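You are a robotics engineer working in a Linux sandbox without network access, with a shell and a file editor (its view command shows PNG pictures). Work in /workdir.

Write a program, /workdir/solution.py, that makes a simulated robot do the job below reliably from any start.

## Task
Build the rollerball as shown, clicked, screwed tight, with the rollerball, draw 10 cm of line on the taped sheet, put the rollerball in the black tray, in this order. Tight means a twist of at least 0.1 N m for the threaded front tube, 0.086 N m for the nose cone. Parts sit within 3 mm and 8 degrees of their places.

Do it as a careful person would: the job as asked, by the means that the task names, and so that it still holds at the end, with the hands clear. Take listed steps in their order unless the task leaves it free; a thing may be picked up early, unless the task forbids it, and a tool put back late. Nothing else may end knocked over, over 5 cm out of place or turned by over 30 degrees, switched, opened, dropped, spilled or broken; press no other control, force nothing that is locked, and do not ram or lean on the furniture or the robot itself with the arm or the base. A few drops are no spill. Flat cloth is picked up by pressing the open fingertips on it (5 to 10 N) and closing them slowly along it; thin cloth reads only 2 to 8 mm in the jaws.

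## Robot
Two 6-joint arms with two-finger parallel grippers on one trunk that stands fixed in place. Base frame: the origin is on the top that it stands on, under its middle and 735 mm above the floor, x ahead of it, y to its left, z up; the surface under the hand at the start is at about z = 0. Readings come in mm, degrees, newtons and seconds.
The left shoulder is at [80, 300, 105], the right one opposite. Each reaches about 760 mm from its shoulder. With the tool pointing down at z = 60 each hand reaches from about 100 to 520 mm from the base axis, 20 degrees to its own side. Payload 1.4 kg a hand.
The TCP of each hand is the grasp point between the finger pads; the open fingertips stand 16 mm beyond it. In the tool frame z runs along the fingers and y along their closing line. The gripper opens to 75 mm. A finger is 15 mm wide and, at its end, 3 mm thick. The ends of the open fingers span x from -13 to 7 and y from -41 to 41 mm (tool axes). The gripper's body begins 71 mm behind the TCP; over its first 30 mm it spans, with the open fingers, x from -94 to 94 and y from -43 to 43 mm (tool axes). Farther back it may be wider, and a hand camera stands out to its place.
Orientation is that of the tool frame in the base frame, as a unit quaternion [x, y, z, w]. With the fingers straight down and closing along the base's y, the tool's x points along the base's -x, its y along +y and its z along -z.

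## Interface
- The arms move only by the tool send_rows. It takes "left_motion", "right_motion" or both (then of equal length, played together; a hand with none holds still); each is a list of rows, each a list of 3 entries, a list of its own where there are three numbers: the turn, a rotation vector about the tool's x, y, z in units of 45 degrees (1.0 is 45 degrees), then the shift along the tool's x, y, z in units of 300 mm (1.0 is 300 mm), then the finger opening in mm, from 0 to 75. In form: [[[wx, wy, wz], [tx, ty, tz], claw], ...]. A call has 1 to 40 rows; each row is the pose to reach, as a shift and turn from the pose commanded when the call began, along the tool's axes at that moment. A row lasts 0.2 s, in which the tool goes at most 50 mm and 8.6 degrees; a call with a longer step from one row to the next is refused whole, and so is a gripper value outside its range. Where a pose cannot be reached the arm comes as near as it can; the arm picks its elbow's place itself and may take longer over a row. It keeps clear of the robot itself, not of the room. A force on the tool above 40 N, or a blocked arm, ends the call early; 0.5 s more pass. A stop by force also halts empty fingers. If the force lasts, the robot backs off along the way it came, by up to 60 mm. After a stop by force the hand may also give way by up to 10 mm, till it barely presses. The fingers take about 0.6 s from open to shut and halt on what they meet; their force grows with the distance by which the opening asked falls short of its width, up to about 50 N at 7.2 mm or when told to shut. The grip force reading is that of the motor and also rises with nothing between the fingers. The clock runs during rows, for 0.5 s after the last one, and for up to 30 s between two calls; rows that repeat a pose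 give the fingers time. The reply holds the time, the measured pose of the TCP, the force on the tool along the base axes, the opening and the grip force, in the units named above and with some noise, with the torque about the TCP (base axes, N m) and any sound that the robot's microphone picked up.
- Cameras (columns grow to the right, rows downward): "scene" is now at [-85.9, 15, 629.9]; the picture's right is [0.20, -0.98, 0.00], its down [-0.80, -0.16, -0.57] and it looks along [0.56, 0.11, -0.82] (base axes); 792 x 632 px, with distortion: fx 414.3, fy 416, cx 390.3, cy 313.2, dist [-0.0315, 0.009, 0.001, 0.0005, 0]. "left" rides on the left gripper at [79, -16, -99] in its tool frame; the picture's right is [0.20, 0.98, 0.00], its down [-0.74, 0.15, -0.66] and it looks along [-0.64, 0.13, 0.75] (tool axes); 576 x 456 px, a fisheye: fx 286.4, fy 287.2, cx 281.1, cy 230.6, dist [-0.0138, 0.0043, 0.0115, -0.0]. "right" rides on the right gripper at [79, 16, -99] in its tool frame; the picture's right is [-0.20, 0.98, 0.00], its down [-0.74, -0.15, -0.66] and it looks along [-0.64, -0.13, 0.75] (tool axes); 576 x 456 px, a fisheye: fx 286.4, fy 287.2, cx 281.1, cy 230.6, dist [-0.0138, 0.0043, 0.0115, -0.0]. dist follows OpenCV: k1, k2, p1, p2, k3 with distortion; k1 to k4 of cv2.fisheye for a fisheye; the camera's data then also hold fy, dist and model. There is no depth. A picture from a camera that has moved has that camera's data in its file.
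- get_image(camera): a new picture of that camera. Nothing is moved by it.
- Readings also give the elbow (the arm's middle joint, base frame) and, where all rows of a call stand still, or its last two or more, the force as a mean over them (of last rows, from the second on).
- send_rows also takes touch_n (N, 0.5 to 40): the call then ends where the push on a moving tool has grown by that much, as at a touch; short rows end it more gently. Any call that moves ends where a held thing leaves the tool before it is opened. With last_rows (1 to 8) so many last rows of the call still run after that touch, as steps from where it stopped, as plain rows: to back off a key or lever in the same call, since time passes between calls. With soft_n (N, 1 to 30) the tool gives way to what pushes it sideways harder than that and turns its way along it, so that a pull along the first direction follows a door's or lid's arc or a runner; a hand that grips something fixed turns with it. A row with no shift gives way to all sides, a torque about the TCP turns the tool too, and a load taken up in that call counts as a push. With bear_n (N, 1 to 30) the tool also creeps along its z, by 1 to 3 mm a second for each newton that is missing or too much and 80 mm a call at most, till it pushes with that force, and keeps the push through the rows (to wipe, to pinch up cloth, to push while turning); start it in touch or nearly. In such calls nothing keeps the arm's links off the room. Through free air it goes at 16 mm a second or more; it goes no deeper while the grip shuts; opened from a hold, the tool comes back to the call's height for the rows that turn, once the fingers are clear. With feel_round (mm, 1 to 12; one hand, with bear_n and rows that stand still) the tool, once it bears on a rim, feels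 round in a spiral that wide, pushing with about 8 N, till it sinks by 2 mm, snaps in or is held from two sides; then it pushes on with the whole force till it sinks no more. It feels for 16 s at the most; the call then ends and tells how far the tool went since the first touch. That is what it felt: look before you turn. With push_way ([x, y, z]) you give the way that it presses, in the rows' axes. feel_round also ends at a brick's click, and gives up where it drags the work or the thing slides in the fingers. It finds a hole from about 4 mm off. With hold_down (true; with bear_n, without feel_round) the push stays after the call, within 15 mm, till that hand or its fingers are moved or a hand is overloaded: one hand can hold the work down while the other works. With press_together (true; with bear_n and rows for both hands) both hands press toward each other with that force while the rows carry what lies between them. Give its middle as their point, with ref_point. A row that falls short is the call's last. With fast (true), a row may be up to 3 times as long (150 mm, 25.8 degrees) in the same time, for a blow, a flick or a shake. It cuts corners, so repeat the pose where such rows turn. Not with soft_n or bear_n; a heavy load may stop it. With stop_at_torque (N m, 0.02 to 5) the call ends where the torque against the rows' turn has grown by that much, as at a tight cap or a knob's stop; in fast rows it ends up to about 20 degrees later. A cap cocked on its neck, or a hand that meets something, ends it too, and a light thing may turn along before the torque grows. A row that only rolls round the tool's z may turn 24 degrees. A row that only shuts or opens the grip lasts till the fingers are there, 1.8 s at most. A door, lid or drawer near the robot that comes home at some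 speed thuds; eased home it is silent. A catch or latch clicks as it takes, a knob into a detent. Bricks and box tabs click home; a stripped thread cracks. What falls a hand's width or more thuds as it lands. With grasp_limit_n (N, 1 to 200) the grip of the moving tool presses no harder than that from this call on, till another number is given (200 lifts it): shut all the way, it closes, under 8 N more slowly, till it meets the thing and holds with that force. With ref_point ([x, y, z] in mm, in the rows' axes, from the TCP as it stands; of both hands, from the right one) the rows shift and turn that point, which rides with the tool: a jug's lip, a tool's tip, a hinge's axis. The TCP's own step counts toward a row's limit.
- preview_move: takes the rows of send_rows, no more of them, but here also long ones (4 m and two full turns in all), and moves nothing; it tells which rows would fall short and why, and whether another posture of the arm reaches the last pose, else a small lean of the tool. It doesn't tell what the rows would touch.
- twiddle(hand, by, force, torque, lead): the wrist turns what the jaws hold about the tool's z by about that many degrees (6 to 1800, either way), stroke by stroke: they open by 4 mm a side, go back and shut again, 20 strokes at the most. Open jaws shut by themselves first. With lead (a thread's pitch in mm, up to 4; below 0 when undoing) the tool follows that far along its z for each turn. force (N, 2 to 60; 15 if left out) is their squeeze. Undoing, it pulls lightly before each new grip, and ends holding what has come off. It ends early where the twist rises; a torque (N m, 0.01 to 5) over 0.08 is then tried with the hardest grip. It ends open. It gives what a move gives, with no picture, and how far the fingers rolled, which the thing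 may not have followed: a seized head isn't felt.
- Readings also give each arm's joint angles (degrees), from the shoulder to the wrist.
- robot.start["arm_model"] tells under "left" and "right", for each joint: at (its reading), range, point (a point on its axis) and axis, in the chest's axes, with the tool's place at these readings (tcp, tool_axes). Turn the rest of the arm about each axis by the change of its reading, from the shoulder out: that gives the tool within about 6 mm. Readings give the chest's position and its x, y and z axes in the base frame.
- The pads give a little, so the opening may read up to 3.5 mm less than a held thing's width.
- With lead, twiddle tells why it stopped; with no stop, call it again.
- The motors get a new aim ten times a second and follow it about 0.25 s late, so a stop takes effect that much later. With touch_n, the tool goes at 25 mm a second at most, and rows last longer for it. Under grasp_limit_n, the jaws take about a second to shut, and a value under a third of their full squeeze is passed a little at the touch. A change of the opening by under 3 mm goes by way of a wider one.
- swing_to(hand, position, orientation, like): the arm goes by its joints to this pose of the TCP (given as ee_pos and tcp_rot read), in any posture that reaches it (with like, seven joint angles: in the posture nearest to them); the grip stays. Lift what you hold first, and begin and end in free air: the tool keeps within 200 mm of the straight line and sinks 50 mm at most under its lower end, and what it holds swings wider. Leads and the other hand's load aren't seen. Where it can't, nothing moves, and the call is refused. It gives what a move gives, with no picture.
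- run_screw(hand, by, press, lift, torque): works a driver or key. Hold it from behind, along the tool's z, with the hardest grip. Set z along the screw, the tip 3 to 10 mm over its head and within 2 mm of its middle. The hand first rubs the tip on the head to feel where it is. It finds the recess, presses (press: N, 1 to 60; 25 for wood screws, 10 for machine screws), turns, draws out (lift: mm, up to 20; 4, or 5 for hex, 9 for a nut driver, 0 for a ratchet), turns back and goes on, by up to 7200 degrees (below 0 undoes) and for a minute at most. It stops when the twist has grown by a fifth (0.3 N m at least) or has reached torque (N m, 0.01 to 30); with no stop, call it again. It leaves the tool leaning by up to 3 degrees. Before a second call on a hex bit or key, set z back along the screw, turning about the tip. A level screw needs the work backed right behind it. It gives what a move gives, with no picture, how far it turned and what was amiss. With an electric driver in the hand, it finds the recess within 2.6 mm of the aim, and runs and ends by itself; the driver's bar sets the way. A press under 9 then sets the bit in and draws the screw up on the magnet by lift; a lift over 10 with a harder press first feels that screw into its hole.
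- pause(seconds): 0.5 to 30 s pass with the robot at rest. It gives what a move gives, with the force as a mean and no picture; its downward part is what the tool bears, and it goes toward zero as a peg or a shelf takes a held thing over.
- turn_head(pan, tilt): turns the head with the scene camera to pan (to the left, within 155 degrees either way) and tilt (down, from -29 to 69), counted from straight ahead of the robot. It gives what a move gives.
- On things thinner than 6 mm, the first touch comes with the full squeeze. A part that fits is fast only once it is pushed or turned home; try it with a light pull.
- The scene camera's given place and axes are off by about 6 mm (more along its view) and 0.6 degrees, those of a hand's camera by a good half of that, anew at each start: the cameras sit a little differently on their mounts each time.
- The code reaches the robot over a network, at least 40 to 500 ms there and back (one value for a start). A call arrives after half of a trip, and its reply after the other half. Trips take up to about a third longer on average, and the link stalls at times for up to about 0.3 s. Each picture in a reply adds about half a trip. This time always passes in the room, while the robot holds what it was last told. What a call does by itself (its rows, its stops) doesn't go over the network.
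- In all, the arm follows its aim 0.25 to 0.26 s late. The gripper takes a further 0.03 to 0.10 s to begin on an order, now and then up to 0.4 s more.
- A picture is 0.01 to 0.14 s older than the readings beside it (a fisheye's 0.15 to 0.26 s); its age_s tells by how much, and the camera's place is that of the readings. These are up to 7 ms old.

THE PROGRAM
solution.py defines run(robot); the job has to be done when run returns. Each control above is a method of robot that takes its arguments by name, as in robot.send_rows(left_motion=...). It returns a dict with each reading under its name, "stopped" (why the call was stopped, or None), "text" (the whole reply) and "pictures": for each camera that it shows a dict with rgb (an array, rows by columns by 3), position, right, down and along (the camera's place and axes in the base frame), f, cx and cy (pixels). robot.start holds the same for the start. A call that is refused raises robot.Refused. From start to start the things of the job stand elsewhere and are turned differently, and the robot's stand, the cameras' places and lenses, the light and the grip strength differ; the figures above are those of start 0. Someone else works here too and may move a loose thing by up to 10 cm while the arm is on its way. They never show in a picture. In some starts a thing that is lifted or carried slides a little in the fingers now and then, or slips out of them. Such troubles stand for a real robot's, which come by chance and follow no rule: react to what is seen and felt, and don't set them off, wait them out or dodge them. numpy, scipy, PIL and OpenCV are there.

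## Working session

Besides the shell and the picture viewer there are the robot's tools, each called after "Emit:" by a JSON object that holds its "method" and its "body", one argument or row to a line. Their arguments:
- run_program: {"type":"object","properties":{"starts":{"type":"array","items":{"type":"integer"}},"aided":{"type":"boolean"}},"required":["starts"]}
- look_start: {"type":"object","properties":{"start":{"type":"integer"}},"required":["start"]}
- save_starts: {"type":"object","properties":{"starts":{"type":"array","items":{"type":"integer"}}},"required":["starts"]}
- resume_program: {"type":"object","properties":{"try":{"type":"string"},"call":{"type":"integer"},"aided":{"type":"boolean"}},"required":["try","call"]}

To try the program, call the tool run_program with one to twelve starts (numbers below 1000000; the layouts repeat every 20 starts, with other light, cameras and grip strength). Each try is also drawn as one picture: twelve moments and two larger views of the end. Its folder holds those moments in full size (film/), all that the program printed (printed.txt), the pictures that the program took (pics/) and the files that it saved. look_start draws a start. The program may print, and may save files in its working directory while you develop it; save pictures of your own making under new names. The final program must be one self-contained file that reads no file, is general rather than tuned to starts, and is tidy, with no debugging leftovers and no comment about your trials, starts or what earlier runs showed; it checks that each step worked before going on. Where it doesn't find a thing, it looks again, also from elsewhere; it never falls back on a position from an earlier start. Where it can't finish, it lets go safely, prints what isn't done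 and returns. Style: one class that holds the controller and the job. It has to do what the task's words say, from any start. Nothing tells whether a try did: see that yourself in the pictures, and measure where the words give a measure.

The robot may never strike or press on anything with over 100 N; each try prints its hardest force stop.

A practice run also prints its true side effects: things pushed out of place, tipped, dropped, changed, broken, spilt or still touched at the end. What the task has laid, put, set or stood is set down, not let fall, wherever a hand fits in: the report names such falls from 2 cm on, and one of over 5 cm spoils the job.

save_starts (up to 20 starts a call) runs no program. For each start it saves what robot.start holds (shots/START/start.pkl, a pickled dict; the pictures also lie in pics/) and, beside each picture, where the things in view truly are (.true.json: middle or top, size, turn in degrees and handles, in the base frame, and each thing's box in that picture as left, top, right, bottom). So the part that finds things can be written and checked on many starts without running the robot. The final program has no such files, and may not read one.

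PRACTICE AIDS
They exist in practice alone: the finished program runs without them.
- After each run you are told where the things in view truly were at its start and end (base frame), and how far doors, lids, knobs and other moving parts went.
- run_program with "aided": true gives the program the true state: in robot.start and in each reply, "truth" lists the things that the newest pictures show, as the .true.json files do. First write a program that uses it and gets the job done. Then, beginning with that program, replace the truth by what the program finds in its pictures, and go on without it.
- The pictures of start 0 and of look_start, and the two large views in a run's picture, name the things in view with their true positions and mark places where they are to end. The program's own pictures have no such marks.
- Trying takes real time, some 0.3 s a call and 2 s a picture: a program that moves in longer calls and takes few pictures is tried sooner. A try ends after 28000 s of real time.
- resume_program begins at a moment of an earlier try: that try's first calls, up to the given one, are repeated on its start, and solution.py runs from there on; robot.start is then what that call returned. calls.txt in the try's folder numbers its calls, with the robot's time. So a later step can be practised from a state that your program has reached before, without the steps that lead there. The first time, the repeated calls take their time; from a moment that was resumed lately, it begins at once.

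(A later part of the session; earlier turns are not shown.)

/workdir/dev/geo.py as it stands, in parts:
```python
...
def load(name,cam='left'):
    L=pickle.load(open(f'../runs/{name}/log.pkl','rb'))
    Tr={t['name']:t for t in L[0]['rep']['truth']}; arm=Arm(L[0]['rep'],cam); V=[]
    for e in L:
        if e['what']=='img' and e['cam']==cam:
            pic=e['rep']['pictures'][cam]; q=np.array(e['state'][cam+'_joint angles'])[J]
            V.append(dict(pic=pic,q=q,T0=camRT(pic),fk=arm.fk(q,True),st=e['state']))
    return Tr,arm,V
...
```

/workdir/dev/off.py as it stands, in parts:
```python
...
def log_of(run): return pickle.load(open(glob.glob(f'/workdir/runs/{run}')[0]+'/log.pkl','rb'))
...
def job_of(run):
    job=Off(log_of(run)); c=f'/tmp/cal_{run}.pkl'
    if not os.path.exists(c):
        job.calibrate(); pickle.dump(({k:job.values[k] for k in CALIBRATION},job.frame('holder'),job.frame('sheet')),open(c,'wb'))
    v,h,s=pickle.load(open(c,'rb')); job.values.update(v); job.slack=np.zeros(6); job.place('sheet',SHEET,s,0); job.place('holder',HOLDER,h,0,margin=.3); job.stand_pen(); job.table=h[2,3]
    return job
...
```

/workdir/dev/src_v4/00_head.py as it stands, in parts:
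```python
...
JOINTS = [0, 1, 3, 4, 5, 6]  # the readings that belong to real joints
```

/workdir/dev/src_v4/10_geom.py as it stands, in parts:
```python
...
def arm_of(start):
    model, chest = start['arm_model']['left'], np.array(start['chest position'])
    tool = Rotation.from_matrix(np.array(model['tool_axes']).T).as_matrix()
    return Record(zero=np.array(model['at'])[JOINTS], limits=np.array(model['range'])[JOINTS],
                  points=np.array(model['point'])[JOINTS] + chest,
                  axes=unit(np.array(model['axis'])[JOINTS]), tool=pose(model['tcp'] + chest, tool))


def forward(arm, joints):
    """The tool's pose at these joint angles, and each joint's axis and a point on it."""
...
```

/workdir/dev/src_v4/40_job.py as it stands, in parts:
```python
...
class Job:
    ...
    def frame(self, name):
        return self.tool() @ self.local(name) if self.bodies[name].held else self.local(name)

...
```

```bash
cd /workdir/dev; cat lg.py; cat fits.py; cat off.py; for s in 404 402; do echo == $s; cut -c1-220 ../runs/033_start$s/out.txt | head -40; done
```

```text
import pickle,sys,glob,numpy as np
L=pickle.load(open(glob.glob(f'/workdir/runs/{sys.argv[1]}')[0]+'/log.pkl','rb')); keys=sys.argv[4:]
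for i in range(int(sys.argv[2]),min(len(L),int(sys.argv[3]))):
    n,kw,r=L[i]
    if n=='send_rows': print(i,f"n{len(kw['left_motion'])}",*r['left_ee_pos'],'F',*r['left_contact_force'],'g',r['left_finger_gap'],*[k[:5] for k in kw if k!='left_motion'],'STOP' if r['stopped'] else '', *[l[:110] for l in r['text'].split('\n') if 'reach' in l or 'heard' in l or (l.startswith('stopped') and 'was asked' not in l and 'amount' not in l)])
    else: print(i,'img',*[(t['name'][-6:],*t['centre'],t['tilt'],t['yaw']) for t in r.get('truth',[]) if any(k in t['name'] for k in keys) and 'centre' in t])
"""python3 fits.py RUN|rp "[numbers]" [halfwidth [zoom [cy]]]"""
import sys,glob,cv2,numpy as np
d='/workdir/v/rp' if sys.argv[1]=='rp' else glob.glob(f'/workdir/runs/{sys.argv[1]}*')[0]
w=int(sys.argv[3]) if len(sys.argv)>3 else 0; k=float(sys.argv[4]) if len(sys.argv)>4 else (1 if w else .5); cy=int(sys.argv[5]) if len(sys.argv)>5 else 600
ims=[]
for i in eval(sys.argv[2]):
    im=cv2.imread(f'{d}/fit_{i:03d}.jpg')
    if im is None: continue
    if w: y=min(cy-w,912-2*w); im=im[y:y+2*w,590-w:590+w]
    im=cv2.resize(im,None,fx=k,fy=k,interpolation=cv2.INTER_AREA if k<1 else cv2.INTER_NEAREST); cv2.putText(im,str(i),(4,18),0,.6,(0,255,255),2); ims.append(im)
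n=max(1,1800//ims[0].shape[1])
while len(ims)%n and len(ims)>n: ims.append(ims[0]*0)
cv2.imwrite('/workdir/v/a.png',np.vstack([np.hstack(ims[i:i+n]) for i in range(0,len(ims),n)]))
"""offline access to logged runs: job_of(run) is calibrated from the log; shot_of(job,i) is the picture of call i"""
import glob,pickle,os,sys,numpy as np
exec(compile(''.join(open(f).read() for f in sorted(glob.glob('/workdir/dev/src/*.py'))),'src','exec'))
from eng import draw,sheet
np.set_printoptions(precision=2,suppress=True,linewidth=200)
def log_of(run): return pickle.load(open(glob.glob(f'/workdir/runs/{run}')[0]+'/log.pkl','rb'))
class Off(Job):
    def __init__(s,L):
        s.L=L; s.i=0; Job.__init__(s,Record(start=L[0][2],get_image=lambda camera:s.L[s.i][2]))
    def goto(s,i):
        s.i=i; j=i
        while s.L[j][0]=='get_image': j-=1
        s.note(s.L[j][2]); return Job.look(s)
    def look(s):
        i=s.i+1
        while s.L[i][0]!='get_image': i+=1
        return s.goto(i)
    def travel(s,*a): pass
    rise=travel
    def pics(s): return [i for i,e in enumerate(s.L) if e[0]=='get_image' and e[1].get('camera')=='left']
    def truth(s,name,i=None):
        for e in s.L[(i or s.i)::-1]:
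            for t in e[2].get('truth',[]):
                if name in t['name']: return t
def job_of(run):
    job=Off(log_of(run)); c=f'/tmp/cal_{run}.pkl'
    if not os.path.exists(c):
        job.calibrate(); pickle.dump(({k:job.values[k] for k in CALIBRATION},job.frame('holder'),job.frame('sheet')),open(c,'wb'))
    v,h,s=pickle.load(open(c,'rb')); job.values.update(v); job.slack=np.zeros(6); job.place('sheet',SHEET,s,0); job.place('holder',HOLDER,h,0,margin=.3); job.stand_pen(); job.table=h[2,3]
    return job
def to_mine(job):
    """takes true places to the calibrated frame"""
    B=[t for t in job.L[0][2]['truth'] if t['name']=='rollerball'] or [job.truth('rollerball',20)]; B=np.r_[B[0]['centre'][:2],0]; h=job.frame('holder'); S=job.frame('sheet')
    return pose(h[:3,3],turn(z=(heading(S[:3,0])+90)%180-90))@pose(-B)
== 404
Trouble: a move was stopped in row 6 (left hand): the arm was blocked; the commanded pose is now the measured one.
NOTE recover ink refill c 29 fit 14 
  inspect efill [235. 497.   6.] S 0.01 [array([0.29, 0.19, 1.22, 1.  ]), array([0.4 , 0.22, 1.23, 0.99])]
  tray [443.76 243.31   0.51] 76.2048749492971 0.5963082909584045
  votes [(array([284., -52.,   3.]), np.float64(0.01))]
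  fit23 c48 refill 0.03 slack [-0.08  0.03  0.12 -0.02  0.06 -0.01]
  fit24 c48 refill 0.34 slack [-0.08  0.03  0.12 -0.02  0.06 -0.01]
  fit26 c50 refill 0.07 slack [ 0.14 -0.05 -0.05  0.12  0.01  0.12]
  votes [(array([306., -44.,   3.]), np.float64(0.04)), (array([268., -46.,   3.]), np.float64(0.02)), (array([341., 392.,   3.]), np.float64(0.0))]
  votes [(array([297., -39.,   2.]), np.float64(0.14)), (array([296., -39.,   3.]), np.float64(0.11)), (array([268., -46.,   3.]), np.float64(0.02)), (array([341., 392.,   3.]), np.float64(0.0))]
  fit42 c65 refill 0.39 slack [ 0.12 -0.05  0.05  0.12 -0.01 -0.07]
  fit43 c65 refill 0.20 slack [-0.21 -0.06  0.04  0.09  0.15 -0.01]
  inspect efill [297. -40.   3.] 5 -0.18 [array([0.34, 0.28, 1.69, 1.  ]), array([0.25, 0.28, 1.69, 1.  ])]
  inspect efill [344. -29.   3.] -179 -0.21 [array([0.43, 0.33, 2.55, 1.  ]), array([0.35, 0.29, 1.96, 1.  ])]
  inspect efill [358. -72.   3.] 180 -0.42 [array([0.43, 0.27, 5.59, 1.  ]), array([0.28, 0.34, 2.84, 1.  ])]
  votes [(array([297., -39.,   2.]), np.float64(0.04)), (array([296., -39.,   3.]), np.float64(0.03)), (array([278., -40.,   3.]), np.float64(0.01)), (array([341., 392.,   3.]), np.float64(0.0))]
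Trouble: the ink refill was not found.
NOTE recover ink refill c 65 fit 43 
  inspect efill [235. 497.   6.] S -0.02 [array([0.31, 0.19, 1.52, 1.  ]), array([0.41, 0.23, 1.38, 0.99])]
  votes [(array([193., 490.,  29.]), np.float64(0.06))]
  fit51 c83 refill 0.06 slack [-0.07  0.06  0.12 -0.05  0.08  0.05]
  fit52 c83 refill 0.31 slack [-0.07  0.06  0.12 -0.05  0.08  0.05]
  fit54 c85 refill 0.28 slack [ 0.07 -0.09 -0.03  0.12 -0.04  0.1 ]
  votes [(array([193., 490.,  29.]), np.float64(0.06)), (array([307., -45.,   3.]), np.float64(0.01)), (array([279., -40.,   3.]), np.float64(0.01))]
  votes [(array([193., 490.,  29.]), np.float64(0.06)), (array([306., -39.,   3.]), np.float64(0.04)), (array([347., 400.,   3.]), np.float64(0.01)), (array([285., -54.,   3.]), np.float64(0.0))]
Trouble: the ink refill was not found.
NOTE recover ink refill c 93 fit 63 
  inspect efill [235. 497.   6.] S -0.07 [array([0.25, 0.18, 1.93, 1.  ]), array([0.4 , 0.24, 1.27, 0.99])]
  votes [(array([195., 490.,  29.]), np.float64(0.06))]
  fit71 c111 refill 0.06 slack [ 0.04  0.04  0.09 -0.03  0.04  0.01]
  fit72 c111 refill 0.24 slack [ 0.04  0.04  0.09 -0.03  0.04  0.01]
  fit74 c113 refill 0.05 slack [ 0.18 -0.09 -0.04  0.14 -0.06  0.1 ]
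  fit79 c117 refill 0.34 slack [ 0.05 -0.01  0.15  0.12  0.08  0.07]
  votes [(array([195., 490.,  29.]), np.float64(0.06)), (array([267., -42.,   3.]), np.float64(0.01)), (array([286., -51.,   3.]), np.float64(0.0))]
  votes [(array([195., 490.,  29.]), np.float64(0.06)), (array([294., -39.,   3.]), np.float64(0.04)), (array([267., -42.,   3.]), np.float64(0.01)), (array([286., -51.,   3.]), np.float64(0.0))]
Trouble: the ink refill was not found.
NOTE recover ink refill c 121 fit 84 
  inspect efill [235. 497.   6.] S -0.07 [array([0.27, 0.18, 1.41, 1.  ]), array([0.36, 0.24, 1.57, 0.99])]
  votes [(array([287., -51.,   3.]), np.float64(0.0))]
  fit91 c137 refill 0.02 slack [-0.04  0.06  0.07 -0.01  0.06 -0.  ]
== 402
  held efill 0.74 0.51 [20.2 -0.  87.8] 16.7 4.8
  held efill 0.7 0.51 [19.   0.  86.1] 16.4 4.8
  held efill 0.65 0.47 [18.9  0.  86.1] 16.5 4.8
  held efill 0.9 0.64 [19.9 -0.  87.5] 15.2 4.8
  efill [-0.3  0.1 -1.1] [ 0.5 -0.  -0.   0.1 -0.3  0. ] 4.8
  held eight 0.65 0.57 [ 4.   0.  26.4] 12.6 8.5
  held eight 0.59 0.56 [ 4.8  0.  25.2] 12.3 8.5
  held eight 0.7 0.57 [ 5.   0.  24.9] 12.2 8.5
  fit31 c92 sheet 1.00 holder 0.81 rollerball 0.80 weight 0.00 slack [-0.05 -0.14  0.06 -0.02 -0.19 -0.15]
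  held eight 0.0 0.0 [ 3.2  0.  28.8] 12.1 8.5
  eight [ 2.5 -1.1 -2.2] [0. 0. 0. 0. 0. 0.] 8.5
Trouble: a move was stopped in row 2 (left hand): the arm was blocked; the commanded pose is now the measured one.
NOTE recover red band c 97 fit 31 
  inspect  band [269. 427.  25.] S 0.38 [array([0.67, 0.18, 1.03, 1.  ]), array([0.64, 0.17, 0.67, 1.  ])]
NOTE  -> [267. 428.  28.] S ([249.0, 427.0, 29.0], 0, -97.0)
  held  band 0.62 0.51 [ 1.2  0.  17.8] 11.8 19.0
  held  band 0.69 0.51 [ 0.8 -0.  17.8] 8.8 19.0
  held  band 0.65 0.42 [ 0.6  0.  18.9] 11.2 19.0
  held  band 0.6 0.49 [ 0.9  0.  18.5] 11.6 19.0
  held  band 0.69 0.46 [ 0.4 -0.  19.2] 11.1 19.0
  held  band 0.7 0.46 [ 1.   0.  18.5] 11.6 19.0
  held  band 0.88 0.61 [ 0.9  0.  18.4] 11.3 19.0
   band [-0.  -0.3 -1.2] [ 0.2  0.  -0.2 -0.   0.9 -0. ] 19.0
  held  tube 0.64 0.61 [ 1.7  0.  18.1] 12.8 19.7
  held  tube 0.66 0.62 [ 1.8  0.  18. ] 12.7 19.7
  held  tube 0.65 0.54 [ 2.1  0.  18. ] 13.1 19.7
   tube [ 0.1 -0.1 -0.1] [-0.7  0.   0.8  0.3  0.5 -0. ] 19.7
  tight 1468 [0, 0.12, 0.19, 0.22, 0.23]
  held leeve 0.51 0.45 [ 1.8  0.  25.8] 12.7 18.4
  held leeve 0.51 0.49 [ 1.7  0.  25.8] 12.6 18.4
  held leeve 0.55 0.49 [ 1.9  0.  25.6] 12.6 18.4
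  held leeve 0.58 0.47 [ 2.1  0.  25.5] 12.6 18.4
  held leeve 0.59 0.53 [ 2.3  0.  24.7] 12.1 18.4
  leeve [ 0.2  0.2 -0.3] [ 0.1  0.   0.6  0.1 -0.1  0. ] 18.4
  held  ring 0.7 0.48 [ 0.4  0.  17.4] 11.9 16.7
  held  ring 0.7 0.44 [ 0.4 -0.  17.5] 11.4 16.7
  held  ring 0.72 0.5 [ 0.3 -0.  17.8] 11.6 16.7
  held  ring 0.72 0.45 [ 0.4 -0.  17.6] 11.8 16.7
  held  ring 0.8 0.68 [ 0.4  0.  18. ] 12.8 16.7
   ring [-0.6  0.2 -0.3] [ 0.4  0.   0.2 -0.   2.1  0. ] 16.7
```

```bash
cd /workdir/dev; python3 lg.py 033_start404 20 31 | cut -c1-250; python3 lg.py 033_start402 88 99 | cut -c1-250
```

```text
20 n12 269.3 207.7 158.8 F -1.0 -0.5 -0.8 g 35.4 
21 img
22 n3 269.8 208.6 198.9 F -0.4 0.4 -0.1 g 20.4 
23 img
24 n9 305.2 379.5 194.6 F -2.1 -0.5 -1.9 g 20.4 
25 img
26 n3 258.3 423.4 193.9 F 1.3 2.0 0.5 g 20.4 
27 img
28 n6 236.7 481.3 194.6 F 0.2 -0.3 -1.4 g 22.3 STOP stopped in row 6 (left hand): the arm was blocked; the commanded pose is now the measured one
29 n3 250.8 453.4 191.1 F -2.0 -2.1 -1.8 g 22.3 
30 n3 250.8 453.4 191.1 F -1.2 -1.7 -1.7 g 22.3 grasp 
88 n2 273.8 172.2 129.3 F 1.2 -1.0 0.3 g 8.5 touch 
89 n2 273.6 172.9 116.7 F 1.9 -0.8 0.9 g 8.5 touch 
90 n2 273.7 171.5 114.1 F -1.2 1.7 -0.4 g 8.5 touch STOP
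91 n2 273.9 171.9 114.0 F -1.7 0.5 -0.7 g 8.5 touch STOP
92 img
93 n3 273.8 171.8 114.1 F -0.6 -0.4 0.6 g 23.5 grasp 
94 n4 275.5 171.0 189.9 F -2.5 2.3 -3.8 g 23.5 
95 n10 252.8 422.7 192.6 F 0.6 -0.3 -0.1 g 36.4 
96 n6 253.0 423.1 181.7 F -0.9 -1.7 -1.0 g 36.4 STOP stopped in row 2 (left hand): the arm was blocked; the commanded pose is now the measured one
97 n1 252.4 422.3 192.7 F -1.0 -1.6 -2.4 g 36.4 
98 n3 252.4 422.3 192.7 F -0.4 -0.5 -0.8 g 36.4 grasp 
```

```bash
cd /workdir/dev; cat lj.py; python3 - <<'E'
from off import *
for run,idx in (('033_start404',(26,28,29)),('033_start402',(95,96,97))):
    L=log_of(run)
    print(arm_of(L[0][2]).limits.T)
    for i in idx:
        n,kw,r=L[i]; print(i,np.array(r['left_joint angles']),r['left_elbow'],r['left_tcp_rot'],r['left_moment'],r['time'])
    n,kw,r=L[idx[1]]; print(r['text']); 
    for row in kw['left_motion']: print(np.array(row[0])*45,np.array(row[1])*300,row[2])
E
```

```text
import pickle,sys,glob,numpy as np
L=pickle.load(open(glob.glob(f'/workdir/runs/{sys.argv[1]}')[0]+'/log.pkl','rb'))
for i in range(int(sys.argv[2]),min(len(L),int(sys.argv[3]))):
    n,kw,r=L[i]
    if n=='send_rows': print(i,f"n{len(kw['left_motion'])}",np.round(r['left_ee_pos']),'J',np.round(r['left_joint angles'])[[0,1,3,4,5,6]],'elbow',np.round(r['left_elbow']),'F',np.round(r['left_contact_force']),(r['stopped'] or '')[28:80])
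[[-148.  -88.    2.  -88.    2. -118.]
 [ 173.  118.  175.   88.  178.  118.]]
26 [-32.5  -4.1   0.   91.8  84.6  85.5 -13.7] [60.9, 300.9, 367.9] [-0.161, 0.984, -0.01, 0.077] [0.04, 0.02, 0.04] 65.9
28 [-56.8 -22.5   0.  110.8  61.2  65.2 -31.7] [15.9, 232.0, 349.0] [-0.15, 0.932, 0.031, 0.328] [0.01, 0.02, -0.02] 69.4
29 [-44.9 -13.3   0.  101.3  72.6  75.1 -23.1] [31.0, 271.2, 362.0] [-0.163, 0.964, -0.013, 0.21] [0.03, -0.05, -0.03] 70.9
time: 69.4
left_ee_pos: [236.7, 481.3, 194.6]
left_tcp_rot: [-0.15, 0.932, 0.031, 0.328]
left_contact_force: [0.2, -0.3, -1.4]
left_moment: [0.01, 0.02, -0.02]
left_finger_gap: 22.3
left_gripper_force: 0.0
left_joint angles: [-56.8, -22.5, 0.0, 110.8, 61.2, 65.2, -31.7]
left_elbow: [15.9, 232.0, 349.0]
right_ee_pos: [398.2, -297.6, 130.8]
right_tcp_rot: [0.001, 1.0, 0.001, 0.0]
right_contact_force: [-0.2, 0.0, 0.9]
right_moment: [-0.03, 0.03, 0.0]
right_finger_gap: 75.0
right_gripper_force: 0.1
right_joint angles: [0.3, 24.9, 0.0, 72.7, 82.3, 89.9, 0.4]
right_elbow: [190.9, -298.9, 344.2]
left joints allow a turn about the tool's z of: [90.0, -160.0]
the left forearm leant on something, up to 11 N
chest position: [-0.1, -0.0, 105.0]
chest axes: [[1.0, 0.0, 0.0], [0.0, 1.0, 0.0], [0.0, 0.0, 1.0]]
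head pan, tilt: [37.4, 61.8]
stops so far: 1
stopped in row 6 (left hand): the arm was blocked; the commanded pose is now the measured one
[ 2.05 -7.39 -0.73] [-0.96 15.06  1.91] 22.0
[  2.74 -15.09  -0.86] [-1.76 31.2   1.96] 22.0
[  2.19 -21.91  -0.43] [-1.68 45.94  0.34] 22.0
[  0.56 -28.63   0.53] [-0.5  61.01 -2.82] 22.0
[ -1.21 -33.17   1.57] [ 1.06 71.78 -5.67] 22.0
[ -1.21 -33.17   1.57] [ 1.06 71.78 -5.67] 22.0
[[-148.  -88.    2.  -88.    2. -118.]
 [ 173.  118.  175.   88.  178.  118.]]
95 [-29.5  -5.2   0.   93.1  85.5  86.6 -29.7] [57.1, 297.8, 367.9] [0.004, 0.998, 0.002, 0.064] [0.04, -0.01, 0.02] 150.2
96 [-29.5  -5.7   0.   96.1  83.1  86.7 -29.7] [55.1, 296.7, 368.0] [0.003, 0.998, 0.003, 0.064] [0.01, 0.01, 0.01] 151.3
97 [-29.5  -5.4   0.   93.3  85.5  86.7 -29.6] [56.1, 298.0, 367.9] [0.003, 0.998, 0.003, 0.065] [0.03, -0.03, -0.03] 152.3
time: 151.3
left_ee_pos: [253.0, 423.1, 181.7]
left_tcp_rot: [0.003, 0.998, 0.003, 0.064]
left_contact_force: [-0.9, -1.7, -1.0]
left_moment: [0.01, 0.01, 0.01]
left_finger_gap: 36.4
left_gripper_force: 0.0
left_joint angles: [-29.5, -5.7, 0.0, 96.1, 83.1, 86.7, -29.7]
left_elbow: [55.1, 296.7, 368.0]
right_ee_pos: [398.1, -298.1, 130.9]
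right_tcp_rot: [0.001, 1.0, 0.002, 0.0]
right_contact_force: [0.0, -0.4, 0.5]
right_moment: [-0.02, 0.01, -0.04]
right_finger_gap: 75.1
right_gripper_force: 0.0
right_joint angles: [0.2, 24.9, 0.0, 72.8, 82.3, 89.8, 0.3]
right_elbow: [191.0, -299.9, 344.1]
left joints allow a turn about the tool's z of: [90.0, -160.0]
the left forearm leant on something, up to 17 N
chest position: [-0.1, 0.1, 104.9]
chest axes: [[1.0, 0.0, 0.0], [0.0, 1.0, 0.0], [0.0, 0.0, 1.0]]
head pan, tilt: [29.3, 55.9]
stops so far: 1
stopped in row 2 (left hand): the arm was blocked; the commanded pose is now the measured one
[ 0.29  0.32 -0.01] [ 4.03 -0.55 26.92] 36.6
[ 0.57  0.65 -0.03] [ 8.07 -1.05 53.69] 36.6
[ 0.85  0.97 -0.05] [12.13 -1.57 80.44] 36.6
[ 1.14  1.31 -0.06] [ 16.21  -2.1  107.18] 36.6
[ 1.43  1.64 -0.08] [ 20.32  -2.65 133.9 ] 36.6
[ 1.43  1.64 -0.08] [ 20.32  -2.65 133.9 ] 36.6
```

View /workdir/runs/033_start404/film.png

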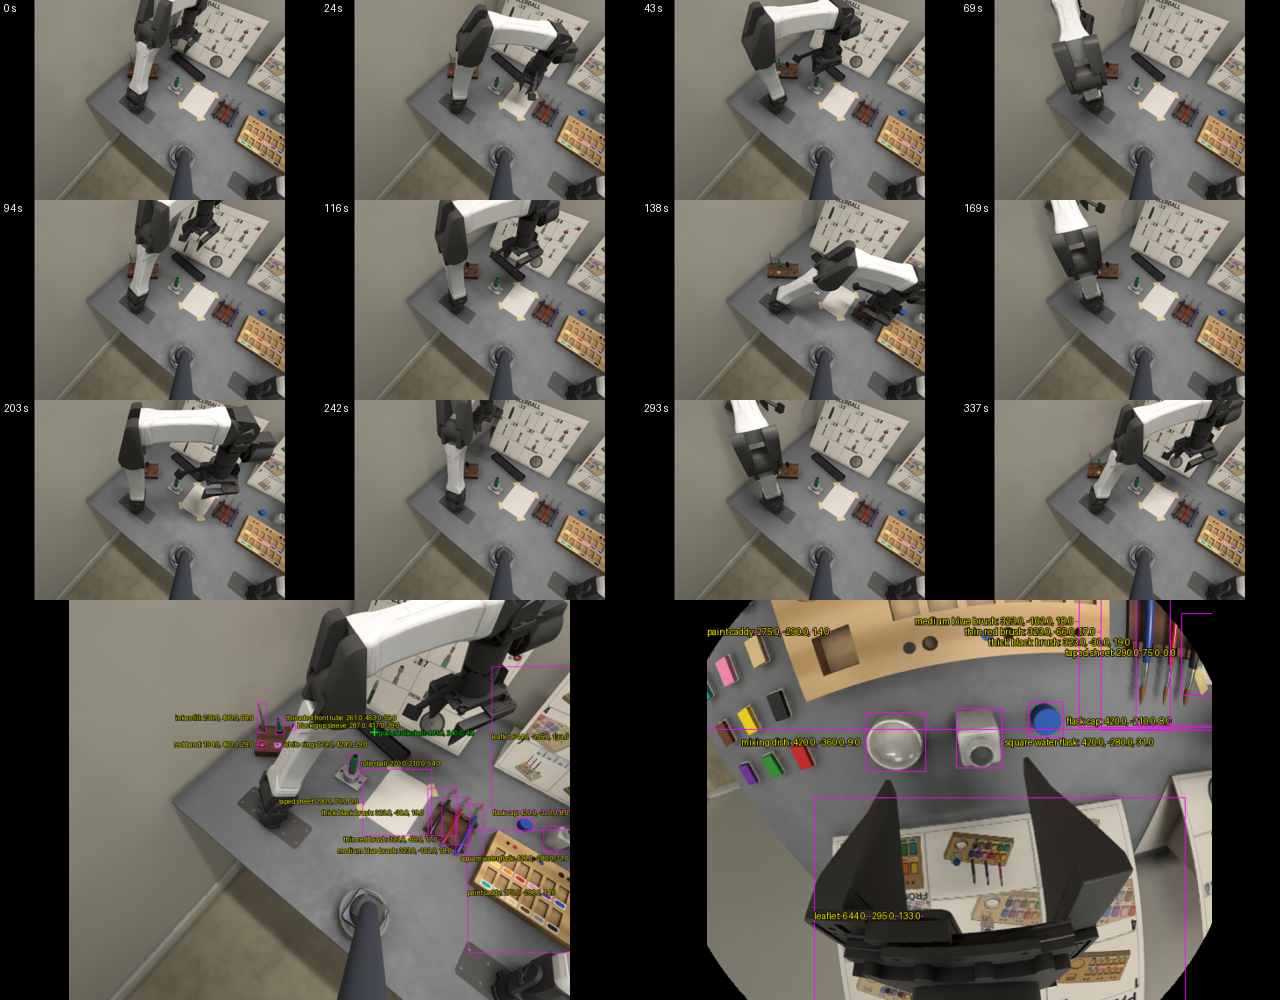

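```bash
cd /workdir/dev; cat > t26.py <<'E'
import glob,pickle,numpy as np,sys
for f in sorted(glob.glob('/workdir/runs/0[23]*/log.pkl')):
    try: L=pickle.load(open(f,'rb'))
    except Exception as e: continue
    for i,(n,kw,r) in enumerate(L):
        for l in r['text'].split('\n'):
            if 'leant' in l or 'struck' in l or 'rubbed' in l: print(f[14:26],i,np.round(np.array(r['left_joint angles'])[[0,1,3,4,5,6]]),np.round(r['left_ee_pos']),np.round(r['left_elbow']),l[:70],'STOP' if r.get('stopped') else '')
E
timeout 500 python3 t26.py | cut -c1-200 | tail -60
```

```text
027_start1/l 86 [-23.  13.  92.  64.  86. -25.] [366. 438. 110.] [133. 331. 362.] the left forearm leant on something, up to 13 N STOP
027_start2/l 91 [-30.  -6.  93.  86.  86. -30.] [249. 421. 195.] [ 53. 296. 368.] the left forearm leant on something, up to 13 N STOP
027_start2/l 92 [-30.  -8. 109.  72.  86. -30.] [249. 422. 132.] [ 46. 292. 367.] the left forearm leant on something, up to 13 N STOP
027_start2/l 94 [-30.  -8. 111.  71.  86. -30.] [248. 422. 124.] [ 47. 292. 367.] the left forearm leant on something, up to 11 N STOP
027_start2/l 96 [-30.  -5. 123.  57.  86. -30.] [249. 421.  64.] [ 56. 298. 368.] the left forearm leant on something, up to 17 N STOP
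027_start2/l 97 [-30.  -5. 125.  54.  86. -30.] [252. 422.  54.] [ 58. 299. 368.] the left forearm leant on something, up to 29 N STOP
027_start2/l 99 [-30.  -6. 120.  62.  86. -30.] [248. 420.  79.] [ 55. 297. 368.] the left forearm leant on something, up to 8 N 
027_start2/l 100 [-30.  -7. 114.  69.  86. -30.] [246. 419. 111.] [ 49. 294. 367.] the left forearm leant on something, up to 15 N STOP
027_start4/l 26 [-41.  -2.  89.  83.  79. -38.] [258. 465. 196.] [ 68. 307. 369.] the left forearm leant on something, up to 15 N STOP
027_start4/l 27 [-42.  -4.  93.  78.  78. -42.] [262. 474. 187.] [ 61. 301. 368.] the left forearm leant on something, up to 29 N STOP
027_start4/l 29 [-42.  -6.  98.  73.  78. -43.] [265. 478. 176.] [ 55. 296. 368.] the left forearm leant on something, up to 20 N STOP
027_start4/l 31 [-43.  -8. 102.  68.  77. -45.] [269. 485. 166.] [ 49. 290. 367.] the left forearm leant on something, up to 33 N STOP
027_start4/l 32 [-43.  -9. 105.  62.  77. -46.] [276. 492. 158.] [ 46. 287. 366.] the left forearm leant on something, up to 33 N STOP
027_start4/l 33 [-43.  -8. 105.  63.  77. -46.] [275. 490. 158.] [ 46. 287. 366.] the left forearm leant on something, up to 15 N 
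027_start4/l 34 [-43.  -7.  99.  73.  77. -46.] [261. 478. 174.] [ 51. 292. 367.] the left forearm leant on something, up to 23 N 
027_start4/l 35 [-43.  -7.  98.  74.  77. -46.] [262. 478. 182.] [ 51. 292. 367.] the left forearm leant on something, up to 17 N STOP
027_start7/l 13 [ 70. -29. 120.  68. 112.  45.] [156. 127. 158.] [ 24. 400. 337.] the left forearm leant on something, up to 16 N 
027_start7/l 15 [42. -1. 96. 83. 90. 60.] [221. 105. 166.] [ 71. 290. 369.] the left forearm leant on something, up to 12 N 
027_start7/l 78 [-18.   6.  80.  83.  87. -19.] [338. 393. 201.] [104. 314. 368.] the left forearm leant on something, up to 14 N STOP
027_start7/l 79 [-18.   4.  93.  72.  87. -20.] [340. 395. 154.] [ 96. 312. 368.] the left forearm leant on something, up to 10 N STOP
027_start7/l 81 [-18.   3. 102.  61.  86. -20.] [346. 397. 117.] [ 94. 311. 369.] the left forearm leant on something, up to 30 N STOP
027_start7/l 83 [-18.   3. 105.  57.  86. -20.] [351. 398. 104.] [ 94. 311. 369.] the left forearm leant on something, up to 17 N STOP
027_start7/l 84 [-18.   4. 108.  53.  86. -21.] [355. 399.  90.] [ 95. 311. 368.] the left forearm leant on something, up to 22 N STOP
027_start7/l 85 [-18.   4. 108.  54.  86. -21.] [353. 398.  90.] [ 96. 311. 368.] the left forearm leant on something, up to 5 N 
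027_start7/l 86 [-18.   4. 103.  60.  86. -21.] [350. 397. 113.] [ 94. 311. 369.] the left forearm leant on something, up to 7 N 
027_start7/l 87 [-18.   5.  81.  80.  86. -21.] [347. 397. 200.] [102. 313. 368.] the left forearm leant on something, up to 7 N 
029_start113 13 [ 71. -29. 120.  71. 114.  48.] [155. 140. 154.] [ 24. 403. 336.] the left forearm leant on something, up to 8 N 
031_start207 13 [ 71. -29. 119.  69. 112.  46.] [155. 128. 161.] [ 25. 400. 337.] the left forearm leant on something, up to 15 N 
031_start207 15 [42. -1. 97. 82. 89. 60.] [220. 104. 164.] [ 71. 290. 369.] the left forearm leant on something, up to 14 N 
031_start207 36 [ 48. -31. 117.  52.  89.  -2.] [226. 113. 202.] [-18. 388. 330.] the left forearm leant on something, up to 26 N STOP
031_start207 37 [ 49. -31. 117.  53.  89.  -2.] [224. 113. 201.] [-18. 388. 330.] the left forearm leant on something, up to 42 N STOP
031_start207 38 [ 49. -31. 117.  53.  89.  -2.] [223. 113. 201.] [-18. 388. 330.] the left forearm leant on something, up to 37 N STOP
031_start207 39 [ 49. -31. 117.  53.  89.  -2.] [223. 113. 200.] [-18. 388. 330.] the left forearm leant on something, up to 41 N STOP
031_start207 40 [ 49. -31. 117.  53.  89.  -2.] [222. 113. 200.] [-18. 388. 330.] the left forearm leant on something, up to 41 N STOP
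031_start207 43 [ 85.  23.  79.  86. 140. -51.] [235. -16. 205.] [ 70. 176. 348.] the left forearm leant on something, up to 11 N 
031_start208 13 [ 71. -30. 119.  70. 112.  49.] [151. 129. 161.] [ 24. 404. 335.] the left forearm leant on something, up to 18 N STOP
031_start208 26 [ 72. -30. 120.  70. 112.  50.] [148. 129. 157.] [ 26. 405. 334.] the left forearm leant on something, up to 20 N STOP
031_start208 39 [ 71. -30. 119.  70. 112.  50.] [153. 129. 162.] [ 24. 405. 334.] the left forearm leant on something, up to 21 N 
031_start208 41 [40. -3. 98. 82. 90. 62.] [222. 109. 165.] [ 66. 295. 369.] the left forearm leant on something, up to 22 N 
031_start212 13 [ 70. -30. 120.  70. 110.  48.] [149. 133. 155.] [ 21. 403. 335.] the left forearm leant on something, up to 27 N 
031_start212 15 [39. -1. 97. 84. 87. 61.] [219. 108. 166.] [ 70. 291. 369.] the left forearm leant on something, up to 27 N 
031_start212 43 [ 48. -31. 116.  56.  87.   0.] [214. 116. 201.] [-19. 386. 331.] the left forearm leant on something, up to 29 N 
031_start212 44 [ 48. -31. 116.  56.  87.   0.] [214. 116. 198.] [-19. 386. 331.] the left forearm leant on something, up to 40 N STOP
031_start212 45 [ 48. -31. 116.  56.  87.   0.] [214. 116. 196.] [-18. 386. 331.] the left forearm leant on something, up to 51 N STOP
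031_start212 46 [ 48. -31. 117.  55.  87.   0.] [214. 116. 195.] [-18. 387. 331.] the left forearm leant on something, up to 53 N STOP
031_start212 47 [ 48. -31. 117.  56.  87.   0.] [213. 116. 196.] [-18. 387. 331.] the left forearm leant on something, up to 30 N 
031_start212 48 [ 48. -31. 117.  55.  87.   0.] [214. 116. 194.] [-18. 387. 331.] the left forearm leant on something, up to 45 N STOP
031_start212 49 [ 48. -31. 117.  56.  87.   0.] [213. 116. 197.] [-18. 387. 331.] the left forearm leant on something, up to 27 N 
031_start212 50 [ 48. -31. 117.  56.  87.   0.] [214. 116. 195.] [-18. 387. 331.] the left forearm leant on something, up to 39 N STOP
031_start212 56 [ 48. -31. 117.  56.  87.   0.] [213. 116. 195.] [-18. 387. 331.] the left forearm leant on something, up to 10 N 
031_start213 113 [ 15.  49.  64.  80. 121. -67.] [483. 312.  53.] [271. 244. 279.] the left forearm leant on something, up to 15 N STOP
031_start233 41 [ 43. -31. 118.  54.  91.   3.] [238. 135. 191.] [-24. 379. 332.] the left forearm leant on something, up to 100 N STOP
031_start233 42 [ 43. -31. 118.  54.  91.   3.] [237. 134. 191.] [-24. 379. 332.] the left forearm leant on something, up to 45 N STOP
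031_start233 43 [ 43. -31. 118.  54.  91.   3.] [237. 135. 191.] [-24. 379. 332.] the left forearm leant on something, up to 40 N STOP
031_start233 44 [ 43. -31. 118.  54.  91.   3.] [237. 135. 190.] [-24. 379. 332.] the left forearm leant on something, up to 40 N STOP
031_start233 45 [ 43. -31. 118.  55.  91.   3.] [235. 135. 190.] [-24. 379. 332.] the left forearm leant on something, up to 42 N STOP
031_start233 51 [ 43. -31. 118.  55.  91.   3.] [235. 135. 190.] [-24. 379. 332.] the left forearm leant on something, up to 11 N 
033_start402 96 [-30.  -6.  96.  83.  87. -30.] [253. 423. 182.] [ 55. 297. 368.] the left forearm leant on something, up to 17 N STOP
033_start404 28 [-57. -22. 111.  61.  65. -32.] [237. 481. 195.] [ 16. 232. 349.] the left forearm leant on something, up to 11 N STOP
033_start404 29 [-45. -13. 101.  73.  75. -23.] [251. 453. 191.] [ 31. 271. 362.] the left forearm leant on something, up to 9 N 
```

```bash
cd /workdir/dev; cat > t27.py <<'E'
from off import *
import glob
rows=[]
for f in sorted(glob.glob('/workdir/runs/027*/log.pkl')+glob.glob('/workdir/runs/03[123]*/log.pkl')):
    run=f.split('/')[3]
    lay=int(run.split('start')[1])%20
    if lay not in (1,2,4,7,13,15,10,9,19,3,18): continue
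    try: j=job_of(run)
    except Exception as e: print(run,'fail',repr(e)[:50]); continue
    H=j.frame('holder'); best=None; first=None
    for i,(n,kw,r) in enumerate(j.L):
        if n!='send_rows': continue
        q=np.array(r['left_joint angles'])[JOINTS]
        tool,ax,pts=forward(j.arm,q+j.values['offsets'])
        loc=((pts-H[:3,3])@H[:3,:3]*np.sign(H[0,0])); axl=ax@H[:3,:3]*np.sign(H[0,0])
        lean='forearm leant' in r['text']
        rows.append((run,i,lean,q,loc,axl,r['left_contact_force']))
    print(run,flush=True)
pickle.dump(rows,open('/tmp/lean.pkl','wb'))
print(j.arm.points,j.arm.axes,j.arm.zero,j.arm.tool)
E
timeout 570 python3 t27.py 2>&1 | tail -22
```

```text
033_start402
033_start404
033_start407
033_start409
033_start410
033_start413
033_start415
033_start419
[[ 60.2 300.   64.2]
 [ 69.2 317.9 105.1]
 [ 75.7 330.9 368.7]
 [188.6 556.4 372. ]
 [206.4 592.1 298.2]
 [188.8 556.9 262.7]] [[ 0.    0.   -1.  ]
 [-0.89  0.45  0.  ]
 [-0.89  0.45  0.  ]
 [-0.89  0.45  0.  ]
 [ 0.45  0.89  0.  ]
 [-0.   -0.    1.  ]] [-63.4    3.16  99.86  76.71  90.06 -63.66] [[ -1.    0.    0.  144.9]
 [  0.    1.    0.  557.7]
 [ -0.    0.   -1.  131.6]
 [  0.    0.    0.    1. ]]
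```

```bash
cd /workdir/dev; cat > t28.py <<'E'
import pickle,numpy as np
np.set_printoptions(precision=1,suppress=True,linewidth=200)
R=pickle.load(open('/tmp/lean.pkl','rb'))
def row(r):
    run,i,lean,q,loc,ax,F=r
    return f"{run[:3]}_{run[9:]:4} {i:3} {'LEAN' if lean else '    '} q{q} P3 {340-loc[3,1]:.0f} P4 {340-loc[4,1]:.0f} P2 {340-loc[2,1]:.0f} ax3y {ax[3,1]:.2f} ax4y {ax[4,1]:.2f}"
for r in R:
    if r[2] and r[4][3,1]>200: print(row(r))
print()
seen={}
for r in R:
    if not r[2]:
        d=340-r[4][3,1]-30*abs(r[5][3,1])
        if r[0] not in seen or d<seen[r[0]][0]: seen[r[0]]=(d,r)
for d,r in sorted(seen.values(),key=lambda x:x[0])[:14]: print(row(r))
E
python3 t28.py
```

```text
027_1     27 LEAN q[-21.4  22.2  68.9  75.4  84.1 -23. ] P3 68 P4 45 P2 161 ax3y 0.92 ax4y 0.37
027_1     28 LEAN q[-21.4  22.   69.9  75.6  84.3 -22.7] P3 68 P4 46 P2 162 ax3y 0.92 ax4y 0.37
027_1     30 LEAN q[-21.5  20.3  77.4  68.2  84.  -22.8] P3 69 P4 45 P2 164 ax3y 0.92 ax4y 0.37
027_1     32 LEAN q[-21.5  19.8  81.9  64.1  84.4 -22.9] P3 69 P4 46 P2 165 ax3y 0.92 ax4y 0.37
027_1     33 LEAN q[-21.5  19.7  84.5  61.2  84.1 -23.1] P3 69 P4 45 P2 165 ax3y 0.92 ax4y 0.37
027_1     35 LEAN q[-21.5  19.9  78.8  66.8  84.2 -23.2] P3 69 P4 46 P2 165 ax3y 0.92 ax4y 0.37
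027_1     36 LEAN q[-21.6  23.2  59.5  83.3  84.3 -23.2] P3 70 P4 47 P2 159 ax3y 0.92 ax4y 0.37
027_1     81 LEAN q[-23.3  14.5  74.1  81.4  85.9 -24.8] P3 72 P4 49 P2 172 ax3y 0.91 ax4y 0.40
027_1     83 LEAN q[-23.3  13.3  84.   72.5  85.7 -25. ] P3 71 P4 48 P2 174 ax3y 0.91 ax4y 0.40
027_1     85 LEAN q[-23.2  13.1  87.1  69.4  85.8 -25.1] P3 71 P4 48 P2 175 ax3y 0.91 ax4y 0.40
027_1     86 LEAN q[-23.2  13.1  92.4  64.2  85.8 -25.2] P3 71 P4 48 P2 175 ax3y 0.91 ax4y 0.40
027_2     91 LEAN q[-29.6  -6.   93.2  86.2  86.3 -30.1] P3 86 P4 58 P2 210 ax3y 0.86 ax4y 0.51
027_2     92 LEAN q[-29.9  -7.8 109.3  72.4  86.3 -30.3] P3 83 P4 55 P2 214 ax3y 0.85 ax4y 0.51
027_2     94 LEAN q[-29.9  -7.7 111.1  70.7  86.4 -30.3] P3 83 P4 55 P2 214 ax3y 0.85 ax4y 0.51
027_2     96 LEAN q[-29.7  -5.3 122.9  57.1  86.3 -30.1] P3 80 P4 54 P2 208 ax3y 0.86 ax4y 0.51
027_2     97 LEAN q[-29.7  -4.9 124.6  54.3  86.1 -30.3] P3 81 P4 53 P2 207 ax3y 0.86 ax4y 0.51
027_2     99 LEAN q[-29.6  -5.6 119.7  61.6  86.2 -30.4] P3 80 P4 54 P2 209 ax3y 0.86 ax4y 0.51
027_2    100 LEAN q[-29.8  -7.1 113.7  68.9  86.  -30.4] P3 81 P4 55 P2 212 ax3y 0.85 ax4y 0.51
027_4     26 LEAN q[-41.   -2.1  89.3  83.4  79.1 -38. ] P3 91 P4 57 P2 248 ax3y 0.76 ax4y 0.64
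027_4     27 LEAN q[-41.7  -4.   93.3  78.2  78.3 -41.9] P3 93 P4 56 P2 254 ax3y 0.75 ax4y 0.64
027_4     29 LEAN q[-42.2  -5.8  97.7  73.3  77.8 -43.2] P3 95 P4 56 P2 259 ax3y 0.74 ax4y 0.64
027_4     31 LEAN q[-42.8  -7.5 102.2  67.5  77.2 -44.6] P3 97 P4 56 P2 265 ax3y 0.74 ax4y 0.64
027_4     32 LEAN q[-43.   -8.6 105.4  62.5  76.8 -45.9] P3 99 P4 55 P2 268 ax3y 0.73 ax4y 0.63
027_4     33 LEAN q[-43.   -8.4 105.2  63.1  76.8 -45.8] P3 98 P4 55 P2 267 ax3y 0.73 ax4y 0.63
027_4     34 LEAN q[-43.1  -7.   99.3  72.7  76.9 -45.8] P3 96 P4 56 P2 263 ax3y 0.73 ax4y 0.65
027_4     35 LEAN q[-42.9  -6.9  97.6  73.9  77.  -45.6] P3 97 P4 58 P2 263 ax3y 0.74 ax4y 0.65
027_7     78 LEAN q[-17.5   5.7  80.1  82.9  86.8 -19.4] P3 62 P4 45 P2 137 ax3y 0.95 ax4y 0.31
027_7     79 LEAN q[-17.7   4.   93.   71.7  86.8 -19.6] P3 60 P4 43 P2 139 ax3y 0.95 ax4y 0.31
027_7     81 LEAN q[-17.8   3.4 102.2  61.3  86.3 -20.3] P3 60 P4 42 P2 140 ax3y 0.95 ax4y 0.31
027_7     83 LEAN q[-17.8   3.3 105.1  57.1  86.1 -20.5] P3 60 P4 42 P2 140 ax3y 0.95 ax4y 0.31
027_7     84 LEAN q[-17.8   3.7 108.1  52.8  85.9 -20.8] P3 60 P4 42 P2 140 ax3y 0.95 ax4y 0.31
027_7     85 LEAN q[-17.8   3.8 107.8  53.5  85.9 -20.9] P3 60 P4 42 P2 139 ax3y 0.95 ax4y 0.31
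027_7     86 LEAN q[-17.7   3.5 103.   59.7  86.1 -20.8] P3 60 P4 42 P2 140 ax3y 0.95 ax4y 0.31
027_7     87 LEAN q[-17.8   5.1  81.2  79.7  86.2 -20.8] P3 61 P4 43 P2 138 ax3y 0.95 ax4y 0.31
033_402   96 LEAN q[-29.5  -5.7  96.1  83.1  86.7 -29.7] P3 84 P4 57 P2 209 ax3y 0.86 ax4y 0.50
033_404   28 LEAN q[-56.8 -22.5 110.8  61.2  65.2 -31.7] P3 121 P4 61 P2 323 ax3y 0.55 ax4y 0.71
033_404   29 LEAN q[-44.9 -13.3 101.3  72.6  75.1 -23.1] P3 114 P4 70 P2 284 ax3y 0.71 ax4y 0.66

027_7     31      q[-15.5   9.6  99.9  55.1  85.3 -16.4] P3 63 P4 47 P2 133 ax3y 0.96 ax4y 0.27
033_413  117      q[-16.6  11.9 106.3  63.4  92.   -4.4] P3 65 P4 55 P2 125 ax3y 0.97 ax4y 0.25
033_407   88      q[-14.   13.2 108.5  57.   89.  -45.4] P3 66 P4 55 P2 129 ax3y 0.96 ax4y 0.26
033_415   91      q[-20.   29.3  86.1  64.4  86.4 -30.6] P3 67 P4 50 P2 154 ax3y 0.94 ax4y 0.35
027_1     34      q[-21.5  19.7  84.5  61.2  84.1 -23.1] P3 69 P4 45 P2 165 ax3y 0.92 ax4y 0.37
032_313   99      q[-16.9   1.2 115.7  54.5  88.5 -15.7] P3 76 P4 63 P2 132 ax3y 0.97 ax4y 0.23
033_402  100      q[-25.9   2.5 110.7  70.9  91.4 -30.6] P3 77 P4 58 P2 191 ax3y 0.89 ax4y 0.46
032_301  102      q[-19.   21.8  92.3  67.7  89.5 -51.4] P3 80 P4 65 P2 166 ax3y 0.94 ax4y 0.35
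027_2     98      q[-29.7  -4.9 124.7  54.3  86.1 -30.4] P3 81 P4 53 P2 207 ax3y 0.86 ax4y 0.51
031_207   34      q[-17.4 -13.5 125.2  26.9  84.   -7.7] P3 85 P4 60 P2 163 ax3y 0.95 ax4y 0.24
031_213   30      q[-19.   -6.6  97.   61.7  90.8   1. ] P3 87 P4 68 P2 149 ax3y 0.97 ax4y 0.22
031_233   30      q[-17.  -15.2 108.6  48.8  93.2   6.2] P3 94 P4 72 P2 162 ax3y 0.96 ax4y 0.21
032_307   34      q[-14.  -11.3 127.6  22.5  93.6   3.4] P3 96 P4 76 P2 158 ax3y 0.97 ax4y 0.19
027_3     87      q[-24.4  -0.6 122.   47.1  84.2 -23.3] P3 96 P4 76 P2 190 ax3y 0.92 ax4y 0.39
```

```bash
cd /workdir/dev; for s in 407 419 410 409; do echo == $s; grep -n -B4 -A6 "rollerball is not\|rollerball slipped" ../runs/033_start$s/out.txt | grep -v "votes\|inspect" | cut -c1-170; done
```

```text
== 407
46-  tight 1472 [0, 0.13, 0.15, 0.16, 0.18, 0.15, 0.2, 0.22]
47-  fit73 c330 holder 0.00 rollerball 0.69 slack [ 0.19  0.   -0.01 -0.16 -0.27  0.15]
48-  held rball 0.53 0.45 [43.9 -0.9 38.1] 53.6 18.5
49-  fit76 c350 rollerball 0.15 slack [-0.02  0.05  0.01 -0.04 -0.01 -0.01]
50:Trouble: the rollerball is not where it was expected.
51-NOTE recover rollerball c 350 fit 76 
52-  tray [405.96  -3.38  -0.71] 82.63968572991588 0.6281108856201172
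54-  fit92 c369 rollerball 0.32 slack [ 0.17 -0.3   0.09  0.15  0.01  0.15]
== 419
45-  fit75 c343 holder 0.00 rollerball 0.66 slack [ 0.14 -0.2  -0.14  0.67 -0.19 -0.33]
46-  held rball 0.79 0.6 [44.2  1.7 39.2] 55.1 18.9
47-  fit78 c366 rollerball 0.29 slack [-0.    0.03  0.04  0.   -0.02  0.  ]
48-  fit79 c369 rollerball 0.27 slack [ 0.   -0.06 -0.06 -0.    0.02 -0.  ]
49:Trouble: the rollerball is not where it was expected.
50-NOTE recover rollerball c 369 fit 79 
51-  tray [463.17 269.58  -1.3 ] 93.7117282556548 0.6809636950492859
55-NOTE  -> [300. 216.   8.] -97 ([303.0, 250.0, 11.0], 91, 173.0)
56:Trouble: the rollerball slipped from the fingers.
57-NOTE recover rollerball c 399 fit 93 
61-NOTE  -> [301. 217.   8.] -96 ([303.0, 252.0, 11.0], 91, 173.0)
62-  held rball 0.64 0.47 [ 48.1   0.1 -16.6] 119.4 17.2
== 410
44-  tight 1457 [0, 0.13, 0.13, 0.1, 0.14, 0.2, 0.24]
45-  fit75 c343 holder 0.00 rollerball 0.71 slack [ 0.02 -0.2  -0.23  0.57  0.02 -0.22]
46-  held rball 0.55 0.49 [42.9 -0.2 40.4] 54.9 18.9
47-  fit78 c362 rollerball 0.24 slack [-0.   -0.09 -0.07  0.01  0.06  0.  ]
48:Trouble: the rollerball is not where it was expected.
49-NOTE recover rollerball c 362 fit 78 
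50-  tray [483.5  126.4    0.34] 84.37750965550123 0.7740941643714905
54-NOTE  -> [286.  79.  10.] -121 ([300.0, 103.0, 11.0], 90, 148.0)
== 409
47-  tight 1473 [0, 0.15, 0.16, 0.15, 0.16, 0.12, 0.25, 0.23]
48-  fit81 c373 holder 0.00 rollerball 0.76 slack [-0.08 -0.02  0.04  0.27  0.08 -0.15]
49-  held rball 0.54 0.51 [42.9  0.2 40.6] 55.0 18.4
50-  fit84 c393 rollerball 0.13 slack [-0.   -0.08 -0.05  0.01 -0.01  0.  ]
51:Trouble: the rollerball is not where it was expected.
52-NOTE recover rollerball c 393 fit 84 
53-  tray [431.13  78.08   0.39] 95.77078669073953 0.6841922998428345
54-  fit89 c399 rollerball 0.40 slack [-0.47  0.03  0.01 -0.01  0.53 -0.3 ]
55-  fit92 c401 rollerball 0.39 slack [-0.39 -0.07 -0.03  0.02  0.38 -0.17]
59-NOTE  -> [292.   2.   9.] 129 ([310.0, -23.0, 11.0], 90, 38.0)
60-  held rball 0.69 0.64 [-54.3   0.3   7.8] -90.3 17.2
61-  fit106 c444 rollerball 0.12 slack [-0.03  0.29  0.19 -0.03  0.08 -0.01]
62:Trouble: the rollerball is not where it was expected.
63-NOTE recover rollerball c 444 fit 106 
64-  fit109 c448 rollerball 0.40 slack [-0.36 -0.   -0.06 -0.1   0.51 -0.39]
65-  fit115 c452 rollerball 0.32 slack [-0.42 -0.13 -0.04  0.04  0.42 -0.22]
```

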